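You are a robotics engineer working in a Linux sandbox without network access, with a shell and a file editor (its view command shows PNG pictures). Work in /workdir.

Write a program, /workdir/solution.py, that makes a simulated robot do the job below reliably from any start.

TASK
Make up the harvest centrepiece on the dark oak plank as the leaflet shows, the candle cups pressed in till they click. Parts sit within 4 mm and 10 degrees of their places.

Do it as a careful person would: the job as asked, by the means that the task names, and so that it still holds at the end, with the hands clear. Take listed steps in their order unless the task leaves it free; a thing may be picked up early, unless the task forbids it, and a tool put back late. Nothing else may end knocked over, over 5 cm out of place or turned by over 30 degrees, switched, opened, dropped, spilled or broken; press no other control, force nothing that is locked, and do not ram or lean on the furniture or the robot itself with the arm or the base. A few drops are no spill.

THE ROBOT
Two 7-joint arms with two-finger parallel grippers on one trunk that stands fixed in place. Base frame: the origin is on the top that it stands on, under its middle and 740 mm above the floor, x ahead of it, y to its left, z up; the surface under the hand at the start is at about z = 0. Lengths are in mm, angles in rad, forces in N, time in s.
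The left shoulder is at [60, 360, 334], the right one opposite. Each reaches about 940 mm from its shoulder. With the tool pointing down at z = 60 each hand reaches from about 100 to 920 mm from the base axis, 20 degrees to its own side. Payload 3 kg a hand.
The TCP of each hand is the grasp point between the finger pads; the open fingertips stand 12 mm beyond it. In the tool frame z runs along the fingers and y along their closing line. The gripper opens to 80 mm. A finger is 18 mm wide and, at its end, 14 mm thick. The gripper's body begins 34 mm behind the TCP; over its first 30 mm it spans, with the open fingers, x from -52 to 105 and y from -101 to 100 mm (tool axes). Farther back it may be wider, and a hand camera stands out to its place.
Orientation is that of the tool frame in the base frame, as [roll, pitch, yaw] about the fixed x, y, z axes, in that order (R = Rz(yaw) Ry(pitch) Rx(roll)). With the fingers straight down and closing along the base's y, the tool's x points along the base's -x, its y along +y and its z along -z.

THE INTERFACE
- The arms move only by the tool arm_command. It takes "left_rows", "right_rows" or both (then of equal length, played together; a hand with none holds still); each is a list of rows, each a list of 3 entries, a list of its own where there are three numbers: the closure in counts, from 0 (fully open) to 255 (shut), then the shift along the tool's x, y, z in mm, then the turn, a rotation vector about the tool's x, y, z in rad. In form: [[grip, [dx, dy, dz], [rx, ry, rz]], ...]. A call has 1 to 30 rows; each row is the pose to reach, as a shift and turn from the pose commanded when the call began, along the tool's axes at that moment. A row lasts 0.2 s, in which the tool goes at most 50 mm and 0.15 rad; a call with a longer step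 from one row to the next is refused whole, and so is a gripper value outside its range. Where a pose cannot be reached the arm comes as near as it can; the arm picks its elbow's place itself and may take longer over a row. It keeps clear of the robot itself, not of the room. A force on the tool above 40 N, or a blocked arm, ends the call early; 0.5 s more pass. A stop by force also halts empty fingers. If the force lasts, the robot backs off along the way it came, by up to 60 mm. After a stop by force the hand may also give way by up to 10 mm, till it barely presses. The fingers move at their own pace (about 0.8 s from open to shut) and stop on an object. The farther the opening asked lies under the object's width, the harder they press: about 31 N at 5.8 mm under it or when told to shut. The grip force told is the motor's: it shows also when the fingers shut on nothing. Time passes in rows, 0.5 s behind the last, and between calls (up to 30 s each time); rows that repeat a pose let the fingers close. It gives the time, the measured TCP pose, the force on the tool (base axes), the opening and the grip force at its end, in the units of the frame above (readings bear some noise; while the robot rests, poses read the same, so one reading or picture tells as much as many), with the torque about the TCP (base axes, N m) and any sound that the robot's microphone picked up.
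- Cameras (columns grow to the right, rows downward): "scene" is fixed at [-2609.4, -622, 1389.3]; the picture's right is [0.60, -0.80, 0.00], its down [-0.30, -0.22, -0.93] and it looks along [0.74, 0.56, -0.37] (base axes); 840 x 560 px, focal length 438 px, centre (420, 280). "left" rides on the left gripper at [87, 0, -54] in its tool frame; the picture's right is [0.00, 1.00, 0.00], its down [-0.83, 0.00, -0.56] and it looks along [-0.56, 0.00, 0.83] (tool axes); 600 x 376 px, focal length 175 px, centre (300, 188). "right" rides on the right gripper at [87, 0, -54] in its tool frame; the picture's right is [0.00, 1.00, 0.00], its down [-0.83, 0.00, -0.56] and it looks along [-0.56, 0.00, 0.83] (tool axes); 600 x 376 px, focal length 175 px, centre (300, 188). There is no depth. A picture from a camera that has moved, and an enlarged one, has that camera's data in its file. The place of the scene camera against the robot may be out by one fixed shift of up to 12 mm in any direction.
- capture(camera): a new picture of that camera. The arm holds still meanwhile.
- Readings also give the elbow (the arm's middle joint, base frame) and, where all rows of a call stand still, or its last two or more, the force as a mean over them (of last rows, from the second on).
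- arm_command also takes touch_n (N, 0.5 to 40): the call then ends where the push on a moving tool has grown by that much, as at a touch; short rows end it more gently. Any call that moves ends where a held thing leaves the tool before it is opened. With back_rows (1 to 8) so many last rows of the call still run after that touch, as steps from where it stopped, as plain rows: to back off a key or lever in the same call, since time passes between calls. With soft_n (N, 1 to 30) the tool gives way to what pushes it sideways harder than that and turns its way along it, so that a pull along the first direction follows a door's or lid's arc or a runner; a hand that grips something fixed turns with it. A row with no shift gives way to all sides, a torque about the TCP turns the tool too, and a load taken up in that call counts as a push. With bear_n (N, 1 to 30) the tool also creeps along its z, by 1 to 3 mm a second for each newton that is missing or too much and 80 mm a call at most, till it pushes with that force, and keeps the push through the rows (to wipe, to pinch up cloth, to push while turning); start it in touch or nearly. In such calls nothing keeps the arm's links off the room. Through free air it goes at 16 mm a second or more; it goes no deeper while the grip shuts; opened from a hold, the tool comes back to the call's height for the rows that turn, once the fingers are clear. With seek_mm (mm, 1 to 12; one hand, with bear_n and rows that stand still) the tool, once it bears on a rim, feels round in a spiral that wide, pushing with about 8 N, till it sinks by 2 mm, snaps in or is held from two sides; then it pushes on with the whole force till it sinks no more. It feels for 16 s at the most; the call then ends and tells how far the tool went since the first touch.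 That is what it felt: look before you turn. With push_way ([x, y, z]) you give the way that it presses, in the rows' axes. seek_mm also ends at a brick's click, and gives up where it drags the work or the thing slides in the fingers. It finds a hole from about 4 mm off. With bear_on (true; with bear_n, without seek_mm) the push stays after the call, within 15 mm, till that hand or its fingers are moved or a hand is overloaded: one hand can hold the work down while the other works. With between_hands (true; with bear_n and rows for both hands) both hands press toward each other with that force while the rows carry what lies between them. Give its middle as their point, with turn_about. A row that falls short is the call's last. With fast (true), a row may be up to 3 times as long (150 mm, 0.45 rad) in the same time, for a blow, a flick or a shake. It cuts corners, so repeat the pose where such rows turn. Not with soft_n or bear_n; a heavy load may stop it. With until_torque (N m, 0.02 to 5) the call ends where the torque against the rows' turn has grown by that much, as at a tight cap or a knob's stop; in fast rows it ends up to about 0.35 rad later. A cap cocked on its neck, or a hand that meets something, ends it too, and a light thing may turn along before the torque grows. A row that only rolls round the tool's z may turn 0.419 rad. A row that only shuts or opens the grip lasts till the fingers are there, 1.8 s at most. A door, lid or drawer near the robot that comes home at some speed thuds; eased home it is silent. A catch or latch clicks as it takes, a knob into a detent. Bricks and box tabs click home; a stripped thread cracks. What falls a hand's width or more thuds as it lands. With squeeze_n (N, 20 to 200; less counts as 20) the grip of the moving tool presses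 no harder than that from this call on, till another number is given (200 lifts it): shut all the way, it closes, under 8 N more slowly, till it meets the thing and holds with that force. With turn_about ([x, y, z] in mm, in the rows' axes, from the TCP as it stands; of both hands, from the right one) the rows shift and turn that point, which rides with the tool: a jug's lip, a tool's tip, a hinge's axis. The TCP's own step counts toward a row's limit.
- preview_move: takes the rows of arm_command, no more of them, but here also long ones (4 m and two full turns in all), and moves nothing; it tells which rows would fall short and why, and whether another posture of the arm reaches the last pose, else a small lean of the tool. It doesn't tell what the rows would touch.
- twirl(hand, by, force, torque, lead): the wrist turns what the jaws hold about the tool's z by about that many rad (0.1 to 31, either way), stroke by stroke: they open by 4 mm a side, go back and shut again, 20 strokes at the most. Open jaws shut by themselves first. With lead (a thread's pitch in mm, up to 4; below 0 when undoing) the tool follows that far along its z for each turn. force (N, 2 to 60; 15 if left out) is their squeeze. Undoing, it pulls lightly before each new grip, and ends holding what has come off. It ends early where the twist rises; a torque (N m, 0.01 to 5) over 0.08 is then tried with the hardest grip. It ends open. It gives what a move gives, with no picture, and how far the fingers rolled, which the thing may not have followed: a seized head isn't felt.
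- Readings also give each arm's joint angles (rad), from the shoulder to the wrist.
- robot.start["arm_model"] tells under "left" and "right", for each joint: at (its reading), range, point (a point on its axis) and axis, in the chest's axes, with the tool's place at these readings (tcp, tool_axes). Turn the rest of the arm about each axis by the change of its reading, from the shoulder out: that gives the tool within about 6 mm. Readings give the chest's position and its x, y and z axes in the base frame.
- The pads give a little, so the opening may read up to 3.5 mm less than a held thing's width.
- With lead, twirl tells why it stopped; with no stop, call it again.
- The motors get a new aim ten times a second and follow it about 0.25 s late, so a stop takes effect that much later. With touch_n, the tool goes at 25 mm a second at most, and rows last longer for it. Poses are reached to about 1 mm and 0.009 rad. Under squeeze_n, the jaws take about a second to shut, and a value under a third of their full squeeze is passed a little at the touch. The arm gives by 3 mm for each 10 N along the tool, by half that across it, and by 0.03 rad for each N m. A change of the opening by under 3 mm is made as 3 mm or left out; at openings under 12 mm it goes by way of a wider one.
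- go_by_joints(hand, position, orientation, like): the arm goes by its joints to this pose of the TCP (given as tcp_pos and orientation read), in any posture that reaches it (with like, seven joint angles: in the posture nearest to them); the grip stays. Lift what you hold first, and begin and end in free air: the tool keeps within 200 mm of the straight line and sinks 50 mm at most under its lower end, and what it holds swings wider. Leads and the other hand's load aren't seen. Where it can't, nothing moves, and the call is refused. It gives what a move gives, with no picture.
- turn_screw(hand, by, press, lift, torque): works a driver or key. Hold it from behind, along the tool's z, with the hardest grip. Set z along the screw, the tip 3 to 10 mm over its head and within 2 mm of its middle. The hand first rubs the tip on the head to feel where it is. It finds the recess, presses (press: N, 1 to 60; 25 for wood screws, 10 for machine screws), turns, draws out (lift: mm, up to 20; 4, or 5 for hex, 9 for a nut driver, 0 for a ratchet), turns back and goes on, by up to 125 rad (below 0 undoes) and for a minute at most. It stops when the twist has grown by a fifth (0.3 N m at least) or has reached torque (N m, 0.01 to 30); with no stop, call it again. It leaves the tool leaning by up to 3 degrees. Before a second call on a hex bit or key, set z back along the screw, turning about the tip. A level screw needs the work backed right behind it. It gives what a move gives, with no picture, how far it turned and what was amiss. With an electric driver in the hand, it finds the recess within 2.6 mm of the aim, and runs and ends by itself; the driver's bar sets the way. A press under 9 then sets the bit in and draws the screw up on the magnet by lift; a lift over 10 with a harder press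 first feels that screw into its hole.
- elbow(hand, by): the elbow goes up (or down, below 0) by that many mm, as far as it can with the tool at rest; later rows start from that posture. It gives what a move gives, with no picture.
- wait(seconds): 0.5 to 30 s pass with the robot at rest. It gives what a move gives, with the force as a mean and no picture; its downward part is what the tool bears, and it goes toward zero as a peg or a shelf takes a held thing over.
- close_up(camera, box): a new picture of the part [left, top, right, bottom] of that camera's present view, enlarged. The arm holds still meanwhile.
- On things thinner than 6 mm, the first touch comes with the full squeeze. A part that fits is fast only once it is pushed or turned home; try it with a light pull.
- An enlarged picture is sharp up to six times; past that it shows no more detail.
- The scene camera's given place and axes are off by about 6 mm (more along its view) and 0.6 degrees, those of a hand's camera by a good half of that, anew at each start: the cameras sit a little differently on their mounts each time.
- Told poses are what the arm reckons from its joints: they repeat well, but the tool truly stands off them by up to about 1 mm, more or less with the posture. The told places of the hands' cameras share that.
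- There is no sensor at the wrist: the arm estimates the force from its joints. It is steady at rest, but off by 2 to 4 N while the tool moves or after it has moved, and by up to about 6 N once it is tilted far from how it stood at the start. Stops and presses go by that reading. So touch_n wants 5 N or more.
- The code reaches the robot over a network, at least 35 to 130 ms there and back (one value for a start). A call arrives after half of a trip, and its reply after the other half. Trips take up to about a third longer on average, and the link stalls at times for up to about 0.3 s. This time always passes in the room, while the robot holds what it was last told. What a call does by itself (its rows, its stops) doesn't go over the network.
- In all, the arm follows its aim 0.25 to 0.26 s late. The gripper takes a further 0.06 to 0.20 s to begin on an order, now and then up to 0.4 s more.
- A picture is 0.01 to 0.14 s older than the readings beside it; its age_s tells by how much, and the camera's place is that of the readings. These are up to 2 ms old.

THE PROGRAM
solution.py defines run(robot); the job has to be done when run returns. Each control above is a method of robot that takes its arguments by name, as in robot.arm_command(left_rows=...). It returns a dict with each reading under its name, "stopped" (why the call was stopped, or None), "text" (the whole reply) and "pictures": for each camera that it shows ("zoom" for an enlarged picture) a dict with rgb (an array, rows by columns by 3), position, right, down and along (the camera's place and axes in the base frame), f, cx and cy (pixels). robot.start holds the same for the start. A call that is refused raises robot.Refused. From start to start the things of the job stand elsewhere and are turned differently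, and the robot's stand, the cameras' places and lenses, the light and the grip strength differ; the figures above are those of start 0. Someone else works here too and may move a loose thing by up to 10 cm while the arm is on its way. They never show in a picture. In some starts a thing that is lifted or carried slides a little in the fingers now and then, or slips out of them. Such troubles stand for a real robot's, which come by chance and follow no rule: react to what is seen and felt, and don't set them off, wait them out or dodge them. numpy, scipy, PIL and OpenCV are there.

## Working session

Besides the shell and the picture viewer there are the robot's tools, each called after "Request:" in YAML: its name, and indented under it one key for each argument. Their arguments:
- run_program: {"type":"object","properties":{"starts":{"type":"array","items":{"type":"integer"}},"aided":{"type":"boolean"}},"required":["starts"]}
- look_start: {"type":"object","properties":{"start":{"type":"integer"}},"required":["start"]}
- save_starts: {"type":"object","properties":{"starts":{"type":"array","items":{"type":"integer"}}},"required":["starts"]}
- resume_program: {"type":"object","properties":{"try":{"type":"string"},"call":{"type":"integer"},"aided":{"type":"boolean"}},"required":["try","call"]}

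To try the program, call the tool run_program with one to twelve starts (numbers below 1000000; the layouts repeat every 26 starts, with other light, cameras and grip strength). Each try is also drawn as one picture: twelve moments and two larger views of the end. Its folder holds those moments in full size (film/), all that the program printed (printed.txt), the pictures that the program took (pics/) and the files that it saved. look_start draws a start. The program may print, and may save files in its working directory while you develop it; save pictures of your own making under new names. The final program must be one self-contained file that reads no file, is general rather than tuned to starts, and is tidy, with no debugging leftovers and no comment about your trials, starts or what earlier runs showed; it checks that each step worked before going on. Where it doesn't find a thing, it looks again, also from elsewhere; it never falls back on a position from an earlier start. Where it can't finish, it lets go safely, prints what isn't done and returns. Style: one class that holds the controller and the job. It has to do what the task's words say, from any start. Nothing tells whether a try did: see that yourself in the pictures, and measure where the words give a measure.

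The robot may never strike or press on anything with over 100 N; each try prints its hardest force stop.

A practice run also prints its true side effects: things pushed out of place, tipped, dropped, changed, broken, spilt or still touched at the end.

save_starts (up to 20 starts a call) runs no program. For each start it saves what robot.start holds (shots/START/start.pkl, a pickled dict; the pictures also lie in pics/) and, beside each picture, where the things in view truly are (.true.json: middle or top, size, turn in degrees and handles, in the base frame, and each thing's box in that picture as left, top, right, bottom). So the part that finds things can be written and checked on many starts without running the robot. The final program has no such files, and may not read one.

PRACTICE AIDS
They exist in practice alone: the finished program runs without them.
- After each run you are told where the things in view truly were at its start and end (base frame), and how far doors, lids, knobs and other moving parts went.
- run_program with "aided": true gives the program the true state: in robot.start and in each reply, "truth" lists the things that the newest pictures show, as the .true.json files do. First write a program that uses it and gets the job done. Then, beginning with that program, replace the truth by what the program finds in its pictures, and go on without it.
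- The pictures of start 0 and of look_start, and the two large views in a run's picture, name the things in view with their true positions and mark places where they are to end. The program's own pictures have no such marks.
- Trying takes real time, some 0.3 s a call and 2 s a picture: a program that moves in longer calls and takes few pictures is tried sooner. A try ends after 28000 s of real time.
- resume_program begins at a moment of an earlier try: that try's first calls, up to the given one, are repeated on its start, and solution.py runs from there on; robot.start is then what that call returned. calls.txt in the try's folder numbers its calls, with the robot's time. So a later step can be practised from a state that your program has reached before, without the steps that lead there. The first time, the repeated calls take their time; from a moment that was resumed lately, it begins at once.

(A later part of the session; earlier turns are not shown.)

Request:
run_program:
  starts: [49,36,46,12,48,24,33,39]

```text
start 49: the program ran to its end; ended at 1697 s after 876 calls; force stops 0; side effects: none; picture: runs/019_start49/film.png
truly, at the start (base frame, mm): oak plank middle [269.0, -200.0, 23.0], turned 104.0 degrees; short candle middle [318.0, 125.0, 63.0], turned -109.0 degrees; tall candle middle [343.0, 196.0, 83.0], turned -109.0 degrees; short candle middle [294.0, 54.0, 63.0], turned -109.0 degrees; orange gourd middle [396.0, -523.0, 23.0], turned -38.0 degrees; green gourd middle [440.0, -195.0, 20.0], turned 11.0 degrees; striped gourd middle [436.0, -359.0, 31.0], turned 38.0 degrees; heather posy middle [457.0, -681.0, 14.0], turned 105.0 degrees; heather posy middle [278.0, -423.0, 36.0], turned -74.0 degrees; candle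 cup middle [456.0, 51.0, 21.0], turned -125.0 degrees; candle cup middle [464.0, -130.0, 21.0], turned 91.0 degrees; candle cup middle [185.0, 102.0, 17.0], turned 29.0 degrees; gourd block middle [258.0, -554.0, 17.0], turned -93.0 degrees; centrepiece leaflet middle [615.0, -251.0, 133.0], turned -92.0 degrees; candle block middle [285.0, 136.0, 17.0], turned -109.0 degrees
truly, at the end (base frame, mm): oak plank middle [269.0, -200.0, 23.0], turned 104.0 degrees; short candle middle [210.0, -81.0, 106.0], turned 51.0 degrees; tall candle middle [242.0, -207.0, 127.0], turned 11.0 degrees; short candle middle [275.0, -333.0, 107.0], turned 12.0 degrees; white gourd middle [329.0, -314.0, 53.0], turned -87.0 degrees; orange gourd middle [308.0, -233.0, 51.0], turned 46.0 degrees; green gourd middle [288.0, -151.0, 58.0], turned -162.0 degrees; striped gourd middle [267.0, -71.0, 54.0], turned 148.0 degrees; heather posy middle [221.0, -141.0, 81.0], turned -26.0 degrees; heather posy middle [257.0, -270.0, 81.0], turned -133.0 degrees; candle cup middle [210.0, -81.0, 50.0], turned -125.0 degrees; candle cup middle [274.0, -333.0, 51.0], turned -30.0 degrees; candle cup middle [242.0, -207.0, 51.0], turned 53.0 degrees

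start 36: the program ran to its end; ended at 1881 s after 1133 calls; force stops 0; side effects: none; picture: runs/019_start36/film.png
truly, at the start (base frame, mm): oak plank middle [248.0, -129.0, 23.0], turned 19.0 degrees; tall candle middle [252.0, 195.0, 83.0], turned -108.0 degrees; short candle middle [206.0, 52.0, 63.0], turned -108.0 degrees; white gourd middle [281.0, -628.0, 23.0], turned 55.0 degrees; orange gourd middle [224.0, -365.0, 28.0], turned -83.0 degrees; green gourd middle [640.0, -520.0, 28.0], turned -134.0 degrees; striped gourd middle [434.0, -330.0, 31.0], turned 117.0 degrees; heather posy middle [391.0, -633.0, 14.0], turned 148.0 degrees; heather posy middle [576.0, -406.0, 14.0], turned -57.0 degrees; candle cup middle [320.0, 392.0, 21.0], turned -177.0 degrees; candle cup middle [359.0, 50.0, 21.0], turned 105.0 degrees; centrepiece leaflet middle [585.0, 14.0, 133.0], turned -78.0 degrees; gourd block middle [325.0, -435.0, 17.0], turned -90.0 degrees
truly, at the end (base frame, mm): oak plank middle [248.0, -129.0, 23.0], turned 19.0 degrees; short candle middle [361.0, -61.0, 106.0], turned -58.0 degrees; tall candle middle [239.0, -103.0, 127.0], turned 71.0 degrees; short candle middle [116.0, -145.0, 107.0], turned 1.0 degrees; white gourd middle [352.0, 142.0, 17.0], turned -63.0 degrees; orange gourd middle [224.0, -365.0, 28.0], turned -83.0 degrees; green gourd middle [640.0, -520.0, 28.0], turned -134.0 degrees; striped gourd middle [434.0, -330.0, 31.0], turned 117.0 degrees; heather posy middle [301.0, -83.0, 81.0], turned 75.0 degrees; heather posy middle [175.0, -125.0, 81.0], turned -45.0 degrees; candle cup middle [362.0, -60.0, 50.0], turned -137.0 degrees; candle cup middle [239.0, -103.0, 51.0], turned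 86.0 degrees; candle cup middle [116.0, -146.0, 51.0], turned 99.0 degrees
Looking again: the white gourd is not where it was.
Looking again: the white gourd is not where it was.
Not done: the white gourd in hole 6, the orange gourd in hole 7, the green gourd in hole 8, the striped gourd in hole 9.

start 46: the program ran to its end; ended at 2047 s after 1099 calls; force stops 0; side effects: none; picture: runs/019_start46/film.png
truly, at the start (base frame, mm): oak plank middle [250.0, 206.0, 23.0], turned 7.0 degrees; short candle middle [402.0, 479.0, 63.0], turned -78.0 degrees; tall candle middle [386.0, 552.0, 83.0], turned -78.0 degrees; short candle middle [417.0, 406.0, 63.0], turned -78.0 degrees; white gourd middle [422.0, -335.0, 30.0], turned -31.0 degrees; orange gourd middle [190.0, -211.0, 17.0], turned -8.0 degrees; green gourd middle [425.0, -144.0, 24.0], turned -135.0 degrees; striped gourd middle [199.0, -81.0, 31.0], turned -124.0 degrees; heather posy middle [202.0, -138.0, 14.0], turned 157.0 degrees; heather posy middle [362.0, 41.0, 14.0], turned -48.0 degrees; candle cup middle [400.0, 643.0, 20.0], turned 165.0 degrees; candle cup middle [225.0, 459.0, 21.0], turned 51.0 degrees; candle cup middle [477.0, 412.0, 21.0], turned -20.0 degrees; candle block middle [367.0, 472.0, 17.0], turned -78.0 degrees; centrepiece leaflet middle [628.0, 269.0, 133.0], turned -93.0 degrees; gourd block middle [325.0, -185.0, 17.0], turned -90.0 degrees
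truly, at the end (base frame, mm): oak plank middle [250.0, 205.0, 23.0], turned 7.0 degrees; short candle middle [375.0, 249.0, 107.0], turned -109.0 degrees; tall candle middle [247.0, 233.0, 126.0], turned -98.0 degrees; short candle middle [117.0, 217.0, 107.0], turned -4.0 degrees; white gourd middle [130.0, 159.0, 53.0], turned -141.0 degrees; orange gourd middle [212.0, 170.0, 51.0], turned -34.0 degrees; green gourd middle [295.0, 181.0, 58.0], turned 156.0 degrees; striped gourd middle [377.0, 191.0, 54.0], turned 124.0 degrees; heather posy middle [316.0, 238.0, 81.0], turned -126.0 degrees; heather posy middle [179.0, 222.0, 81.0], turned -145.0 degrees; candle cup middle [375.0, 250.0, 51.0], turned -74.0 degrees; candle cup middle [117.0, 217.0, 51.0], turned -68.0 degrees; candle cup middle [246.0, 233.0, 50.0], turned -79.0 degrees
Looking again: the right arm finds no way.
Looking again: the fingers didn't get round the orange gourd.
Looking again: the green gourd is not where it was.

start 12: the program ran to its end; ended at 1416 s after 772 calls; force stops 0; side effects: cp candle2 on the floor; picture: runs/019_start12/film.png
truly, at the start (base frame, mm): oak plank middle [182.0, 165.0, 23.0], turned 3.0 degrees; short candle middle [327.0, 427.0, 63.0], turned -89.0 degrees; tall candle middle [325.0, 502.0, 83.0], turned -89.0 degrees; short candle middle [328.0, 352.0, 63.0], turned -89.0 degrees; white gourd middle [332.0, -392.0, 30.0], turned -53.0 degrees; orange gourd middle [155.0, -157.0, 28.0], turned -77.0 degrees; green gourd middle [255.0, -67.0, 20.0], turned -156.0 degrees; striped gourd middle [369.0, 26.0, 31.0], turned -72.0 degrees; heather posy middle [178.0, 30.0, 14.0], turned -3.0 degrees; heather posy middle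 [418.0, -336.0, 14.0], turned 137.0 degrees; candle cup middle [404.0, 355.0, 21.0], turned -140.0 degrees; candle cup middle [260.0, 310.0, 39.0], turned -137.0 degrees; centrepiece leaflet middle [584.0, 188.0, 133.0], turned -85.0 degrees; candle block middle [292.0, 426.0, 17.0], turned -89.0 degrees
truly, at the end (base frame, mm): oak plank middle [182.0, 165.0, 23.0], turned 3.0 degrees; short candle middle [51.0, 186.0, 106.0], turned -98.0 degrees; tall candle middle [181.0, 193.0, 127.0], turned -160.0 degrees; short candle middle [-699.0, 167.0, -729.0], turned -180.0 degrees; white gourd middle [332.0, -392.0, 30.0], turned -53.0 degrees; orange gourd middle [155.0, -157.0, 28.0], turned -77.0 degrees; green gourd middle [255.0, -67.0, 20.0], turned -156.0 degrees; striped gourd middle [369.0, 26.0, 31.0], turned -72.0 degrees; heather posy middle [120.0, 195.0, 81.0], turned -102.0 degrees; candle cup middle [181.0, 193.0, 51.0], turned -159.0 degrees; candle cup middle [51.0, 187.0, 50.0], turned -126.0 degrees; candle cup middle [310.0, 200.0, 51.0], turned 133.0 degrees
Looking again: the right arm finds no way.
Looking again: no short candle is to be seen.
Looking again: no short candle is to be seen.
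Looking again: no short candle is to be seen.
Looking again: no short candle is to be seen.
Looking again: no short candle is to be seen.
Looking again: no short candle is to be seen.
Looking again: no short candle is to be seen.
Looking again: no short candle is to be seen.
Looking again: no short candle is to be seen.
Looking again: no short candle is to be seen.
Looking again: no short candle is to be seen.
Not done: the short candle in hole 5, the white gourd in hole 6, the orange gourd in hole 7, the green gourd in hole 8, the striped gourd in hole 9.

start 48: the program ran to its end; ended at 1965 s after 1040 calls; force stops 0; side effects: none; picture: runs/019_start48/film.png
truly, at the start (base frame, mm): oak plank middle [246.0, 105.0, 23.0], turned 165.0 degrees; short candle middle [360.0, 330.0, 63.0], turned -90.0 degrees; tall candle middle [360.0, 405.0, 83.0], turned -90.0 degrees; short candle middle [360.0, 255.0, 63.0], turned -90.0 degrees; white gourd middle [309.0, -453.0, 42.0], turned -170.0 degrees; orange gourd middle [437.0, -441.0, 28.0], turned -171.0 degrees; green gourd middle [425.0, -319.0, 27.0], turned 177.0 degrees; striped gourd middle [273.0, -104.0, 31.0], turned -174.0 degrees; heather posy middle [476.0, -357.0, 14.0], turned -49.0 degrees; heather posy middle [175.0, -237.0, 14.0], turned 7.0 degrees; candle cup middle [357.0, 493.0, 21.0], turned 176.0 degrees; candle cup middle [198.0, 315.0, 21.0], turned 2.0 degrees; candle cup middle [448.0, 439.0, 21.0], turned 37.0 degrees; centrepiece leaflet middle [586.0, 5.0, 133.0], turned -89.0 degrees; candle block middle [325.0, 330.0, 17.0], turned -90.0 degrees
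truly, at the end (base frame, mm): oak plank middle [248.0, 100.0, 23.0], turned 165.0 degrees; short candle middle [115.0, 108.0, 107.0], turned 162.0 degrees; tall candle middle [241.0, 73.0, 126.0], turned -120.0 degrees; short candle middle [366.0, 38.0, 106.0], turned -54.0 degrees; white gourd middle [376.0, 96.0, 53.0], turned -140.0 degrees; orange gourd middle [296.0, 118.0, 51.0], turned -111.0 degrees; green gourd middle [217.0, 141.0, 58.0], turned 34.0 degrees; striped gourd middle [135.0, 162.0, 54.0], turned 6.0 degrees; heather posy middle [183.0, 93.0, 81.0], turned 22.0 degrees; heather posy middle [306.0, 52.0, 81.0], turned 139.0 degrees; candle cup middle [115.0, 108.0, 51.0], turned 86.0 degrees; candle cup middle [366.0, 39.0, 50.0], turned -87.0 degrees; candle cup middle [241.0, 73.0, 50.0], turned 44.0 degrees
Looking again: the candle cup is not where it was.

start 24: the program ran to its end; ended at 1734 s after 916 calls; force stops 1, the hardest at 45 N; side effects: cp green broken; picture: runs/019_start24/film.png
truly, at the start (base frame, mm): oak plank middle [332.0, 126.0, 23.0], turned -90.0 degrees; short candle middle [404.0, 455.0, 63.0], turned -113.0 degrees; tall candle middle [433.0, 525.0, 83.0], turned -113.0 degrees; short candle middle [376.0, 386.0, 63.0], turned -113.0 degrees; white gourd middle [293.0, -386.0, 30.0], turned 141.0 degrees; orange gourd middle [208.0, -8.0, 28.0], turned 17.0 degrees; green gourd middle [460.0, -242.0, 28.0], turned -22.0 degrees; striped gourd middle [206.0, -80.0, 31.0], turned 24.0 degrees; heather posy middle [463.0, -120.0, 14.0], turned 16.0 degrees; heather posy middle [129.0, -125.0, 14.0], turned 138.0 degrees; candle cup middle [229.0, 426.0, 21.0], turned -22.0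 degrees; candle cup middle [188.0, 171.0, 21.0], turned -127.0 degrees; candle cup middle [456.0, 165.0, 21.0], turned -163.0 degrees; centrepiece leaflet middle [638.0, 10.0, 133.0], turned -94.0 degrees; candle block middle [372.0, 469.0, 17.0], turned -113.0 degrees; gourd block middle [325.0, -235.0, 17.0], turned -90.0 degrees
truly, at the end (base frame, mm): oak plank middle [332.0, 126.0, 23.0], turned -89.0 degrees; short candle middle [362.0, -4.0, 107.0], turned -73.0 degrees; tall candle middle [360.0, 125.0, 127.0], turned 158.0 degrees; short candle middle [360.0, 256.0, 107.0], turned -122.0 degrees; white gourd middle [301.0, 251.0, 53.0], turned 61.0 degrees; orange gourd middle [302.0, 167.0, 51.0], turned 58.0 degrees; green gourd middle [302.0, 84.0, 58.0], turned 176.0 degrees; striped gourd middle [304.0, 0.0, 54.0], turned -107.0 degrees; heather posy middle [360.0, 192.0, 81.0], turned -71.0 degrees; heather posy middle [357.0, 58.0, 81.0], turned 95.0 degrees; candle cup middle [361.0, -4.0, 51.0], turned -33.0 degrees; candle cup middle [360.0, 126.0, 51.0], turned 123.0 degrees; candle cup middle [359.0, 256.0, 51.0], turned 5.0 degrees

start 33: the program ran to its end; ended at 1812 s after 923 calls; force stops 1, the hardest at 44 N; side effects: none; picture: runs/019_start33/film.png
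truly, at the start (base frame, mm): oak plank middle [260.0, -50.0, 23.0], turned -90.0 degrees; short candle middle [323.0, 283.0, 63.0], turned -80.0 degrees; tall candle middle [310.0, 357.0, 83.0], turned -80.0 degrees; short candle middle [336.0, 209.0, 63.0], turned -80.0 degrees; white gourd middle [420.0, -452.0, 30.0], turned -95.0 degrees; orange gourd middle [147.0, -496.0, 28.0], turned -9.0 degrees; green gourd middle [264.0, -255.0, 20.0], turned 7.0 degrees; striped gourd middle [454.0, -298.0, 26.0], turned -160.0 degrees; heather posy middle [448.0, -57.0, 20.0], turned -76.0 degrees; heather posy middle [388.0, -166.0, 14.0], turned 48.0 degrees; candle cup middle [352.0, 421.0, 21.0], turned -41.0 degrees; candle cup middle [372.0, 163.0, 17.0], turned -167.0 degrees; candle cup middle [159.0, 246.0, 21.0], turned 32.0 degrees; centrepiece leaflet middle [597.0, -19.0, 133.0], turned -92.0 degrees; gourd block middle [320.0, -397.0, 17.0], turned -89.0 degrees; candle block middle [289.0, 277.0, 17.0], turned -80.0 degrees
truly, at the end (base frame, mm): oak plank middle [260.0, -50.0, 23.0], turned -90.0 degrees; short candle middle [288.0, -181.0, 107.0], turned -141.0 degrees; tall candle middle [288.0, -50.0, 127.0], turned -49.0 degrees; short candle middle [289.0, 80.0, 106.0], turned -39.0 degrees; white gourd middle [230.0, 76.0, 53.0], turned 105.0 degrees; orange gourd middle [229.0, -8.0, 51.0], turned -109.0 degrees; green gourd middle [230.0, -92.0, 58.0], turned -65.0 degrees; striped gourd middle [230.0, -175.0, 54.0], turned -107.0 degrees; heather posy middle [289.0, -111.0, 81.0], turned -85.0 degrees; heather posy middle [290.0, 19.0, 81.0], turned -85.0 degrees; candle cup middle [288.0, -180.0, 51.0], turned 18.0 degrees; candle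 cup middle [288.0, 80.0, 50.0], turned 101.0 degrees; candle cup middle [288.0, -50.0, 51.0], turned 172.0 degrees
Looking again: the fingers didn't get round the candle cup.

start 39: the program ran to its end; ended at 1998 s after 1083 calls; force stops 0; side effects: none; picture: runs/019_start39/film.png
truly, at the start (base frame, mm): oak plank middle [307.0, 97.0, 23.0], turned -91.0 degrees; short candle middle [321.0, 418.0, 63.0], turned -83.0 degrees; tall candle middle [312.0, 493.0, 83.0], turned -83.0 degrees; short candle middle [330.0, 344.0, 63.0], turned -83.0 degrees; white gourd middle [183.0, -39.0, 30.0], turned 169.0 degrees; orange gourd middle [433.0, -122.0, 28.0], turned 112.0 degrees; green gourd middle [469.0, 8.0, 29.0], turned 137.0 degrees; striped gourd middle [197.0, 56.0, 31.0], turned 23.0 degrees; heather posy middle [479.0, -247.0, 14.0], turned 48.0 degrees; heather posy middle [283.0, -424.0, 14.0], turned 44.0 degrees; candle cup middle [249.0, 571.0, 21.0], turned -147.0 degrees; candle cup middle [215.0, 309.0, 17.0], turned -100.0 degrees; candle cup middle [458.0, 490.0, 21.0], turned -31.0 degrees; centrepiece leaflet middle [612.0, 128.0, 133.0], turned -87.0 degrees; gourd block middle [325.0, -235.0, 17.0], turned -90.0 degrees; candle block middle [286.0, 414.0, 17.0], turned -83.0 degrees
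truly, at the end (base frame, mm): oak plank middle [307.0, 97.0, 23.0], turned -91.0 degrees; short candle middle [334.0, -33.0, 106.0], turned -162.0 degrees; tall candle middle [335.0, 96.0, 127.0], turned -83.0 degrees; short candle middle [336.0, 226.0, 106.0], turned -52.0 degrees; white gourd middle [278.0, 223.0, 53.0], turned -23.0 degrees; orange gourd middle [277.0, 140.0, 51.0], turned -103.0 degrees; green gourd middle [539.0, -275.0, 27.0], turned -12.0 degrees; striped gourd middle [197.0, 56.0, 31.0], turned 23.0 degrees; heather posy middle [335.0, 162.0, 81.0], turned -85.0 degrees; heather posy middle [330.0, 28.0, 81.0], turned -84.0 degrees; candle cup middle [333.0, -33.0, 50.0], turned 148.0 degrees; candle cup middle [336.0, 227.0, 50.0], turned -142.0 degrees; candle cup middle [335.0, 97.0, 51.0], turned -41.0 degrees
Looking again: the green gourd is not where it was.
Looking again: the green gourd is not where it was.
Looking again: the green gourd is not where it was.
Not done: the green gourd in hole 8, the striped gourd in hole 9.
```

```bash
cd /workdir && wc -l src/*.py && cat dev/lg.sh && cat src/60_job.py
```

```text
  242 src/10_geometry.py
  115 src/20_things.py
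  140 src/25_camera.py
  127 src/30_vision.py
  117 src/32_parts.py
   96 src/35_grasp.py
  211 src/40_motion.py
  254 src/50_look.py
  413 src/60_job.py
 1715 total
# compact log: lg.sh RUN_START
python3 - "$@" <<'PY'
import sys,re
f='/workdir/runs/%s/log.txt'%sys.argv[1].replace('_','_start'); out=[]; lo=int(sys.argv[2]) if len(sys.argv)>2 else 0; hi=int(sys.argv[3]) if len(sys.argv)>3 else 1e9
skip=('socket','spot','anchor [','aligned','calib') if len(sys.argv)<5 else ()
for l in open(f):
    if not re.match(r'\[ *\d+\]',l): continue
    t=int(l[1:l.index(']')]); s=re.sub(r' +',' ',l[l.index(']')+1:].strip()).replace('[ ','[').replace(' ]',']')
    if not lo<=t<=hi or s.startswith(skip): continue
    s=re.sub(r'stopped in row (\d+) \(\w+ hand\): the force on the tool changed.*got','TOUCH',s)
    if s.startswith('push'):
        m=re.match(r'push (\S+) \[(\S+) (\S+) (\S+)\]',s); x='%.1f/%.0f'%(float(m[1]),float(m[4]))+('(%.0f)'%((float(m[2])**2+float(m[3])**2)**.5) if abs(float(m[2]))+abs(float(m[3]))>4 else '')+('!' if 'True' in s else '')
        if out[-1].startswith(' push'): out[-1]+=' '+x
        else: out.append(' push '+x)
    elif out and out[-1].startswith(' push') and s.startswith('shift') and ('TOUCH None' in s or 'None snap' in s): out[-1]+=' T'*('TOUCH' in s)
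    else: out.append(('%d '%t if s[:4] in('====','SETB','stoc') else '')+(s[:s.index('[')] if s.startswith('over') else s[:170]))
print('\n'.join(out))
PY
    # ------------------------------------------------------------ planning

    def seat(self, sort, hole):
        return upright(sort, (*on_board(self.boards["plank"], HOLES[hole])[:2], sort.seat))

    def free_spots(self, near, without=None):
        """Roomy places on the bench, those near a point first."""
        ys = np.arange(self.span[0] + 130, self.span[1] - 130, 15)
        points = grid(np.arange(150, 640, 15), ys, 20).reshape(-1, 3)
        room = np.min([distance_to(body, points) for body in self.obstacles(without)[1:]], 0)
        cramped = sum(np.maximum(320 - norm((points - shoulder(hand))[:, :2], axis=1), 0) for hand in HANDS)
        worth = np.minimum(room, 120) - 0.12 * norm(points - near, axis=1) - 0.4 * cramped
        worth[room < 45] = -np.inf
        for _ in range(5):
            if worth.max() > -np.inf:
                spot = points[worth.argmax()]
                worth[norm(points - spot, axis=1) < 150] = -np.inf
                yield spot * (1, 1, 0)

    def choose(self, holds, *stages):
        """The best hand and hold, with a move for each stage's tool poses; else None.

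        The cheapest poses are checked for the whole arm, and priced anew, till the cheapest are all checked."""
        own = np.array([hold.cost for hold in holds])
        for _ in range(500):
            totals = {hand: own + sum(cheapest(ways, hand, len(holds)) for ways in stages) for hand in HANDS}
            hand = self.holder() or min(HANDS, key=lambda hand: totals[hand].min())
            number = totals[hand].argmin()
            if totals[hand][number] > 40:
                break
            picks = [(ways, np.where(ways.number == number, ways.cost[hand], np.inf).argmin()) for ways in stages]
            unchecked = [(ways, k) for ways, k in picks if (hand, k) not in ways.checked]
            if not unchecked:
                return SimpleNamespace(hand=hand, hold=holds[number], cost=totals[hand][number], direct=True,
                                       moves=[ways.checked[hand, k] for ways, k in picks])
            ways, k = unchecked[-1]
            move = self.best_posture(hand, ways.p[k] + ways.up[k], ways.R[k], -ways.up[k], 5, ways.solids)
            twins = ways.twin == ways.twin[k]
            ways.cost[hand][twins] = ways.risk[twins] + (move.cost if move else np.inf)
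            ways.cost[hand][k] -= 1
            ways.checked[hand, k] = move and SimpleNamespace(**vars(move), p=ways.p[k], R=ways.R[k],
                                                             up=unit(ways.up[k]), opening=ways.opening[k])
        return None

    def plan_stopover(self, sort, hole, options, stages, part=None, height=0):
        """The best plan to lay a part down so that it can be taken from there to its hole; else None."""
        seat, solids, proper = self.seat(sort, hole), self.obstacles(part), holds(sort, sort.grips[0])
        mounting = tool_poses(proper, seat, solids, True)
        best = None
        for tilt in resting_tilts(sort):
            for tried, spot in enumerate(self.free_spots(seat.tip, part)):
                for rest in resting_poses(sort, spot + height * Z, tilt):
                    plan = self.choose(options, *stages, tool_poses(options, rest, solids, True, *stages))
                    if plan and plan.cost + 6 < cost_of(best):
                        onward = self.choose(proper, tool_poses(proper, rest, solids, False, mounting), mounting)
                        plan.direct, plan.cost = False, plan.cost + min(cost_of(onward), 20) + 3
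                        best = min(best, plan, key=cost_of)
                if cost_of(best) < 15 + 4 * tried:
                    return best
                if tried and not best:
                    break
        return best

    def plan_grasp(self, part, hole):
        """The best plan to take a part to its hole, directly or by way of a stopover; else None."""
        solids, seat = self.obstacles(part), self.seat(part.sort, hole)
        best = None
        for rank, grip in enumerate(part.sort.grips):
            options = holds(part.sort, grip)
            taking = tool_poses(options, part, solids, False)
            if cost_of(best) > 16 and self.choose(options, taking):
                plan = self.choose(options, taking, tool_poses(options, seat, solids, True, taking))
                dbg("direct", rank, show(plan))  #DBG
                best = min(best, plan, key=cost_of)
                if cost_of(best) > 13:
                    plan = self.plan_stopover(part.sort, hole, options, [taking], part)
                    dbg("stopover", rank, show(plan))  #DBG
                    best = min(best, plan, key=cost_of)
        return best

    def plan_nudge(self, part):
        """A way to push a part that lies too near something into the open, with shut fingers; else None."""
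        solids, balls = self.obstacles(part)[1:], part_balls(part)
        tool, middle = np.vstack([finger_balls(0), PALM + (0, 0, 0, 3)]), balls[:, :3].mean(0)
        points = part_points(part.sort, part.tip, part.axis)
        level = max(points[:, 2].min(), 0) + 16
        edges = [place[2] + k * np.pi / 2 for place in (*self.boards.values(), self.leaflet) for k in range(4)]
        options = []
        for heading in (*np.radians(np.arange(0, 360, 15)), *edges):
            way, side, _ = rot(2, heading).T
            gaps = clearance(carried(balls, np.outer(np.arange(0, 241, 20), way), np.eye(3)), solids, 30)
            if gaps[1:4].min() < min(gaps[0], 0) - 3:
                continue
            open_ahead = clearance(np.append(middle, 0) + np.outer(np.arange(40, 241, 20), (*way, 0))[:, None], solids)
            for aside, yaw, lean in itertools.product(range(-16, 17, 4), (0, 90, 180, 270), (0, -0.4, 0.4)):
                R = turn(way * lean) @ tool_axes(np.degrees(heading) + yaw)
                line = (*middle[:2], level + 10 * abs(lean)) + aside * side - np.outer(np.arange(110, -1, -5), way)
                touching = np.flatnonzero(gap_between(carried(finger_balls(0), line, R), balls) < 0)
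                if len(touching):
                    p = line[touching[0]] - 13 * way
                    path = p + np.vstack([np.outer((60, 25), Z), np.outer(np.arange(0, 71, 14), way)])
                    gap = clearance(carried(tool, path, R), solids, 8).min()
                    if gap > 1:
                        options.append((abs(aside) / 3 + 10 * abs(lean) - gap - open_ahead.mean() / 2, p, R, way))
        options.sort(key=lambda option: option[0] + self.random.uniform(0, 3))
        for _, p, R, way in options[:60]:
            moves = [self.best_posture(hand, p + 85 * Z, R, -85 * Z, 5, solids) for hand in HANDS]
            if cost_of(min(moves, key=cost_of)) < 6:
                return SimpleNamespace(**vars(min(moves, key=cost_of)), p=p, push=70 * way)
        return None

    # ------------------------------------------------------------ handling

    def go(self, posture):
        if not self.travel(posture.hand, posture.q):
            raise Setback(f"the {posture.hand} arm finds no way")

    def holder(self):
        return next((hand for hand in HANDS if self.held[hand]), None)

    def in_hand(self, hand):
        return moved(self.held[hand], *self.pose(hand))

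    def pick_up(self, part, hold, grasp):
        hand, sort, up = grasp.hand, part.sort, grasp.up
        self.set_jaws(hand, grasp.opening, squeeze_n=20 if sort.family in ("gourd", "posy") else 30)
        self.go(grasp)
        self.shift(hand, grasp.p + 60 * up - self.pose(hand)[0], step=8)
        view = self.picture_of(hand, middle_of(part), 60)
        aside, fit = offset_in(view, part)
        dbg("  check", view.n, aside, fit)  #DBG
        if aside > 8 or fit < 0.1:
            self.failed[hand].append((grasp.p + 85 * up, grasp.R))
            raise Setback(f"the {sort.name} is not where it was")
        if self.home_in(hand, grasp.p + 55 * up, grasp.R, 0.6) and self.feel_to(hand, grasp.p, 2.5):
            self.home_in(hand, grasp.p, grasp.R, 0.8)
            self.set_jaws(hand, 0, rest=3)
        dbg("  shut", self.opening(hand), self.state[hand + "_grip_force"], self.pose(hand)[0] - grasp.p, self.force(hand))  #DBG
        if not min(0.72 * hold.width, hold.width - 3.2) < self.opening(hand) < hold.width + 4:
            self.failed[hand].append((grasp.p + 85 * up, grasp.R))
            self.set_jaws(hand, grasp.opening + 6, rest=2)
            self.shift(hand, grasp.p + 85 * up - self.pose(hand)[0], step=8)
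            raise Setback(f"the fingers didn't get round the {sort.name}")
        self.loose = [other for other in self.loose if other is not part]
        self.held[hand] = hold
        self.shift(hand, 30 * Z, step=5)
        self.shift(hand, 60 * Z, step=12)
        self.check_hold(hand)

    def nudge(self, part):
        """Push a part that the fingers cannot get round to where there is more room."""
        move = self.plan_nudge(part)
        if not move:
            raise Setback(f"the fingers cannot get at the {part.sort.name}")
        hand = move.hand
        dbg("nudge", hand, move.p, move.push)  #DBG
        self.set_jaws(hand, 0)
        self.go(move)
        if self.feel_to(hand, move.p, 3):
            self.feel_to(hand, move.p + move.push, 2.5)
            self.shift(hand, -6 * unit(move.push))
        self.shift(hand, 90 * Z, step=12)
        self.set_jaws(hand, 80)
        self.in_doubt = True

    def let_go(self, hand, opening):
        """Open the fingers and draw them clear; gives the part as it was left."""
        part = self.in_hand(hand)
        self.set_jaws(hand, opening, rest=2)
        self.held[hand] = None
        self.shift(hand, -45 * self.pose(hand)[1][:, 2], step=8)
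        self.shift(hand, 50 * Z)
        return part

    def lay_down(self, move):
        """Lay the held part on a free place of the bench, from where it can be taken anew."""
        self.go(move)
        self.set_down(move.hand, move.opening)

    def set_down(self, hand, opening):
        """Lower the held part till it touches, and leave it there."""
        part = self.in_hand(hand)
        height = part_points(part.sort, part.tip, part.axis)[:, 2].min()
        if self.feel_to(hand, self.pose(hand)[0] + (10 - height) * Z, 4):
            self.shift(hand, -10 * Z, step=0.6, touch_n=5)
        self.check_hold(hand)
        dbg("laid", self.in_hand(hand).tip, degrees_between(self.in_hand(hand).axis, Z), self.force(hand))  #DBG
        self.loose.append(self.let_go(hand, opening))

    def put_aside(self, hand, hole):
        """Lay down a held part that cannot go into its hole as it is."""
        hold = self.held[hand]
        self.park(OTHER[hand])
        self.shift(hand, Z * np.clip(120 - self.in_hand(hand).tip[2], 0, 60), step=8)
        self.check_hold(hand)
        for height in (0, 6, 14):
            plan = self.plan_stopover(hold.sort, hole, [hold], [], height=height)
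            if plan and self.travel(hand, plan.moves[0].q):
                break
        self.set_down(hand, hold.width + 12)

    def measure_hold(self, hand, marks=()):
        """With the other hand's camera, see how the part sits in the fingers; tell whether that could be done.

        The marks are holes of the plank to be seen along with it, which tie the plank to the same pictures."""
        part = self.in_hand(hand)
        sort = part.sort
        points = np.vstack([part.tip + np.outer((0, 6, 12, 20, min(sort.middle, 50)), part.axis), *marks])
        views = self.look_around(OTHER[hand], points, 35, 2, (42, 30, 54) if sort.family == "candle" else (24, 35))
        self.check_hold(hand)
        if len(views) < 2 or (marks and not self.anchor(views)):
            dbg("NO MEASURE", len(views))  #DBG
            return False
        if sort.family == "candle":
            views.append(self.picture_of(hand, points[:5], 30))
        p, R = self.pose(hand)

        def doubt(tip, axis):
            nearest = tip + axis * (axis @ (p - tip))
            return (5 * max(abs((nearest - p) @ R[:, 1]) - 2, 0) + 0.3 * norm(tip - part.tip)
                    + 0.3 * degrees_between(axis, part.axis))

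        rough, fine = (matcher(sort, views, middle_of(part), detail, self.alike(part)) for detail in (0.9, 0.25))
        found = max((refine(sort, rough, middle_of(part), turn(R[:, 1] * swing) @ part.axis, spread, 10, doubt)
                     for swing, spread in ((0, 2), (0, 6), (0.4, 4), (-0.4, 4))), key=lambda pose: pose.score)
        found = refine(sort, fine, middle_of(found), found.axis, 0.8, 14, doubt)
        vars(self.held[hand]).update(vars(seen_from(found, p, R)))
        dbg("measured", sort.name, R.T @ (found.tip - part.tip), degrees_between(found.axis, part.axis), "fit", found.fit, "open", self.opening(hand), "sep", round(degrees_between(views[0].p - part.tip, views[1].p - part.tip)), dump("hold", (slim(views), found)))  #DBG
        return True

    def measure_in_the_open(self, hand):
        """Hold the part up between the arms to measure the hold there, and look at the plank's holes."""
        hold = self.held[hand]
        self.park(OTHER[hand])
        self.shift(hand, 45 * Z)
        for spot in self.free_spots(np.array([330, -60 * SIDE[hand], 0])):
            plan = self.choose([hold], tool_poses([hold], upright(hold.sort, spot + 70 * Z), self.obstacles(), True))
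            if plan and self.travel(hand, plan.moves[0].q) and self.measure_hold(hand):
                break
            self.park(OTHER[hand])
        holes = on_board(self.boards["plank"], HOLES)[self.free_holes()] + 3 * Z
        for watcher in (OTHER[hand], hand):
            if self.park(OTHER[hand]) and self.anchor(self.look_around(watcher, holes, 20, 1, (60, 75, 45))):
                return
        raise Setback("the plank is not where it was")

    def pose_over(self, hand, hole, height):
        """The nearest tool pose that has the held part upright, its tip so high over the hole's mouth."""
        part, R = self.in_hand(hand), self.pose(hand)[1]
        R = Rotation.align_vectors([Z], [part.axis])[0].as_matrix() @ R
        tip = (*self.seat(part.sort, hole).tip[:2], part.sort.mouth + height)
        return tip - R @ self.held[hand].tip, R

    def bring_over(self, hand, hole):
        """Carry the held part to just above its hole; gives the move, or None if this hold allows none."""
        hold = self.held[hand]
        sort = hold.sort
        self.park(OTHER[hand])
        plan = self.choose([hold], tool_poses([hold], self.seat(sort, hole), self.obstacles(), True))
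        if not plan:
            return None
        move = plan.moves[0]
        dbg("over", show(plan), move.q)  #DBG
        self.go(move)
        if not self.feel_to(hand, self.pose(hand)[0] + Z * (sort.mouth + 22 - self.in_hand(hand).tip[2]), 4):
            self.shift(hand, 20 * Z)
        self.check_hold(hand)
        return move

    def push_home(self, hand, hole, aside):
        """Lower the part into its hole and press it home; tell whether it went in, or else draw it back."""
        sort = self.held[hand].sort
        p, R = self.pose_over(hand, hole, 4)
        self.home_in(hand, p + aside, R)
        idle = self.force(hand)
        dbg("  aligned", self.pose(hand)[0] - p - aside, self.force(hand))  #DBG
        self.shift(hand, -Z * (2 + sort.mouth - sort.seat), step=0.8, touch_n=6)
        sounds = str(self.state.get("heard"))
        self.state = self.robot.wait(seconds=0.5)
        for _ in range(40):
            self.check_hold(hand)
            sounds += str(self.state.get("heard"))
            level, push = self.in_hand(hand).tip[2], self.force(hand) - idle
            left = level - sort.seat
            dbg("  push", left, push, self.pose(hand)[0][:2] - p[:2], "snap" in sounds)  #DBG
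            limit = 6 if level > sort.mouth - 3 else 33 if sort is CUP else 3 if left < 2 else 12
            if "snap" in sounds or push[2] > limit or left < -7:
                break
            self.shift(hand, 0.06 * push * (1, 1, 0) - Z * (1.6 if sort is CUP else 1.2), step=0.7, rest=2)
        home = "snap" in sounds if sort is CUP else left < 6
        self.shift(hand, Z * (0.3 * max(push[2] - 1, 0) + (sort.mouth + 22 - level) * (not home)), step=3)
        return home

    def mount_part(self, hand, hole):
        """Put the held part into its hole and let go; tell whether this hold allowed it."""
        hold, holes = self.held[hand], on_board(self.boards["plank"], HOLES)
        mark = min(holes[self.free_holes()], key=lambda other: norm(other - holes[hole])) + 3 * Z
        move, misses = self.bring_over(hand, hole), 0
        for _ in range(7):
            if not move:
                break
            tip = hold.tip
            if not self.measure_hold(hand, [mark]):
                self.measure_in_the_open(hand)
                move = self.bring_over(hand, hole)
            elif degrees_between(self.in_hand(hand).axis, Z) > 12:
                self.shift(hand, 45 * Z)
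                move = self.bring_over(hand, hole)
            if move and self.home_in(hand, *self.pose_over(hand, hole, 20), 1.5) and norm(hold.tip - tip) < 10:
                if self.push_home(hand, hole, rot(2, 2.1 * misses) @ X * 1.3 * (misses > 1)):
                    self.let_go(hand, move.opening)
                    self.placed[hold.sort.name, hole] = self.seat(hold.sort, hole)
                    self.failed = {hand: [] for hand in HANDS}
                    return True
                misses += 1
            self.check_hold(hand)
        return False

    # ------------------------------------------------------------ the job

    def check_seat(self, sort, hole):
        """Look whether a mounted part stands at its place; if it doesn't, it is to be found and mounted anew."""
        part = self.placed[sort.name, hole]
        points = part.tip + np.outer(np.linspace(sort.mouth - sort.seat + 5, min(sort.length, 110), 4), Z)
        views = self.look_with_either(points, 45, 2, (35, 50), part)
        if len(views) < 2:
            return
        self.anchor(views)
        part = self.placed[sort.name, hole]
        match = matcher(sort, views, middle_of(part), 0.35, self.alike(part), sort.mouth)
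        found = refine(sort, match, middle_of(part), Z, 2, 14, lambda tip, axis: 4 * norm(tip - part.tip))
        dbg("verify", sort.name, middle_of(found) - middle_of(part), degrees_between(found.axis, Z), "fit", found.fit, dump("verify", (slim(views), found)))  #DBG
        off = norm((middle_of(found) - middle_of(part)) * (1, 1, 0.5))
        if found.fit < 0.15 or off > 6 or degrees_between(found.axis, Z) > 13:
            del self.placed[sort.name, hole]
            raise Setback(f"the {sort.name} doesn't sit at its place")

    def fetch(self, sort, hole):
        """Pick up a part of that sort, or bring it to where it can be picked up better."""
        parts = [part for part in self.loose if part.sort is sort]
        if not parts:
            raise Setback(f"no {sort.name} is to be seen")
        part = min(parts, key=lambda part: norm(part.tip - self.seat(sort, hole).tip))
        self.examine(part)
        for hand in HANDS:
            self.park(hand)
        plan = self.plan_grasp(part, hole)
        if not plan:
            self.nudge(part)
            return
        self.pick_up(part, plan.hold, plan.moves[0])
        if not plan.direct:
            self.lay_down(plan.moves[1])

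    def fit_in(self, sort, hole):
        """Bring a part to its place, or at least a step nearer to it."""
        if self.holder():
            self.put_aside(self.holder(), hole)
        if self.in_doubt:
            self.take_stock()
        self.fetch(sort, hole)
        if self.holder() and self.mount_part(self.holder(), hole) and sort is not CUP:
            self.check_seat(sort, hole)

    def look_over(self):
        """See that all that was mounted still stands; the cups are held by their clicks."""
        keys = [(sort, hole) for step in STEPS[1:] for sort, hole in step]
        middles = np.array([middle_of(self.placed[sort.name, hole]) for sort, hole in keys])
        views = self.look_with_either(middles + 130 * Z, 150, 2, (60, 75))
        for sort, hole in keys:
            part = self.placed[sort.name, hole]
            dbg("final", sort.name, agreement(part, showing(views, middle_of(part)), sort.mouth))  #DBG
            if agreement(part, showing(views, middle_of(part)), sort.mouth) < 0.3:
                self.check_seat(sort, hole)

    def to_do(self):
        return [(sort, hole) for step in STEPS for sort, hole in step if (sort.name, hole) not in self.placed]

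    def make_up(self):
        """Mount the parts in the leaflet's order, whatever happens on the way, and take the hands clear."""
        for hand in HANDS:
            self.shift(hand, Z * max(400 - self.pose(hand)[0][2], 0), step=40)
        goes = Counter()
        while self.to_do() and max(goes.values(), default=0) < MOST_GOES:
            sort, hole = self.to_do()[0]
            dbg("=====", sort.name, hole, "t", self.state["time"], "cpu", time.process_time())  #DBG
            try:
                self.fit_in(sort, hole)
                if not self.to_do():
                    self.look_over()
            except (Setback, self.robot.Refused) as trouble:
                print(f"Looking again: {trouble}.")
                dbg("SETBACK", trouble)  #DBG
                self.in_doubt = True
            goes.update((sort.name, hole) for sort, hole in self.to_do()[:1])
        self.wind_up()

    def wind_up(self):
        """Let go of anything still held, take both hands clear and say what isn't done."""
        try:
            if self.holder():
                self.put_aside(self.holder(), self.to_do()[0][1])
        except (Setback, self.robot.Refused) as trouble:
            print(f"While letting go: {trouble}.")
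        for hand in HANDS:
            self.park(hand)
        if self.to_do():
            print("Not done: " + ", ".join(f"the {sort.name} in hole {hole + 1}" for sort, hole in self.to_do()) + ".")
        dbg("END", self.state["time"], "cpu", time.process_time(), self.boards.get("plank"))  #DBG


def run(robot):
    Centrepiece(robot).make_up()
```

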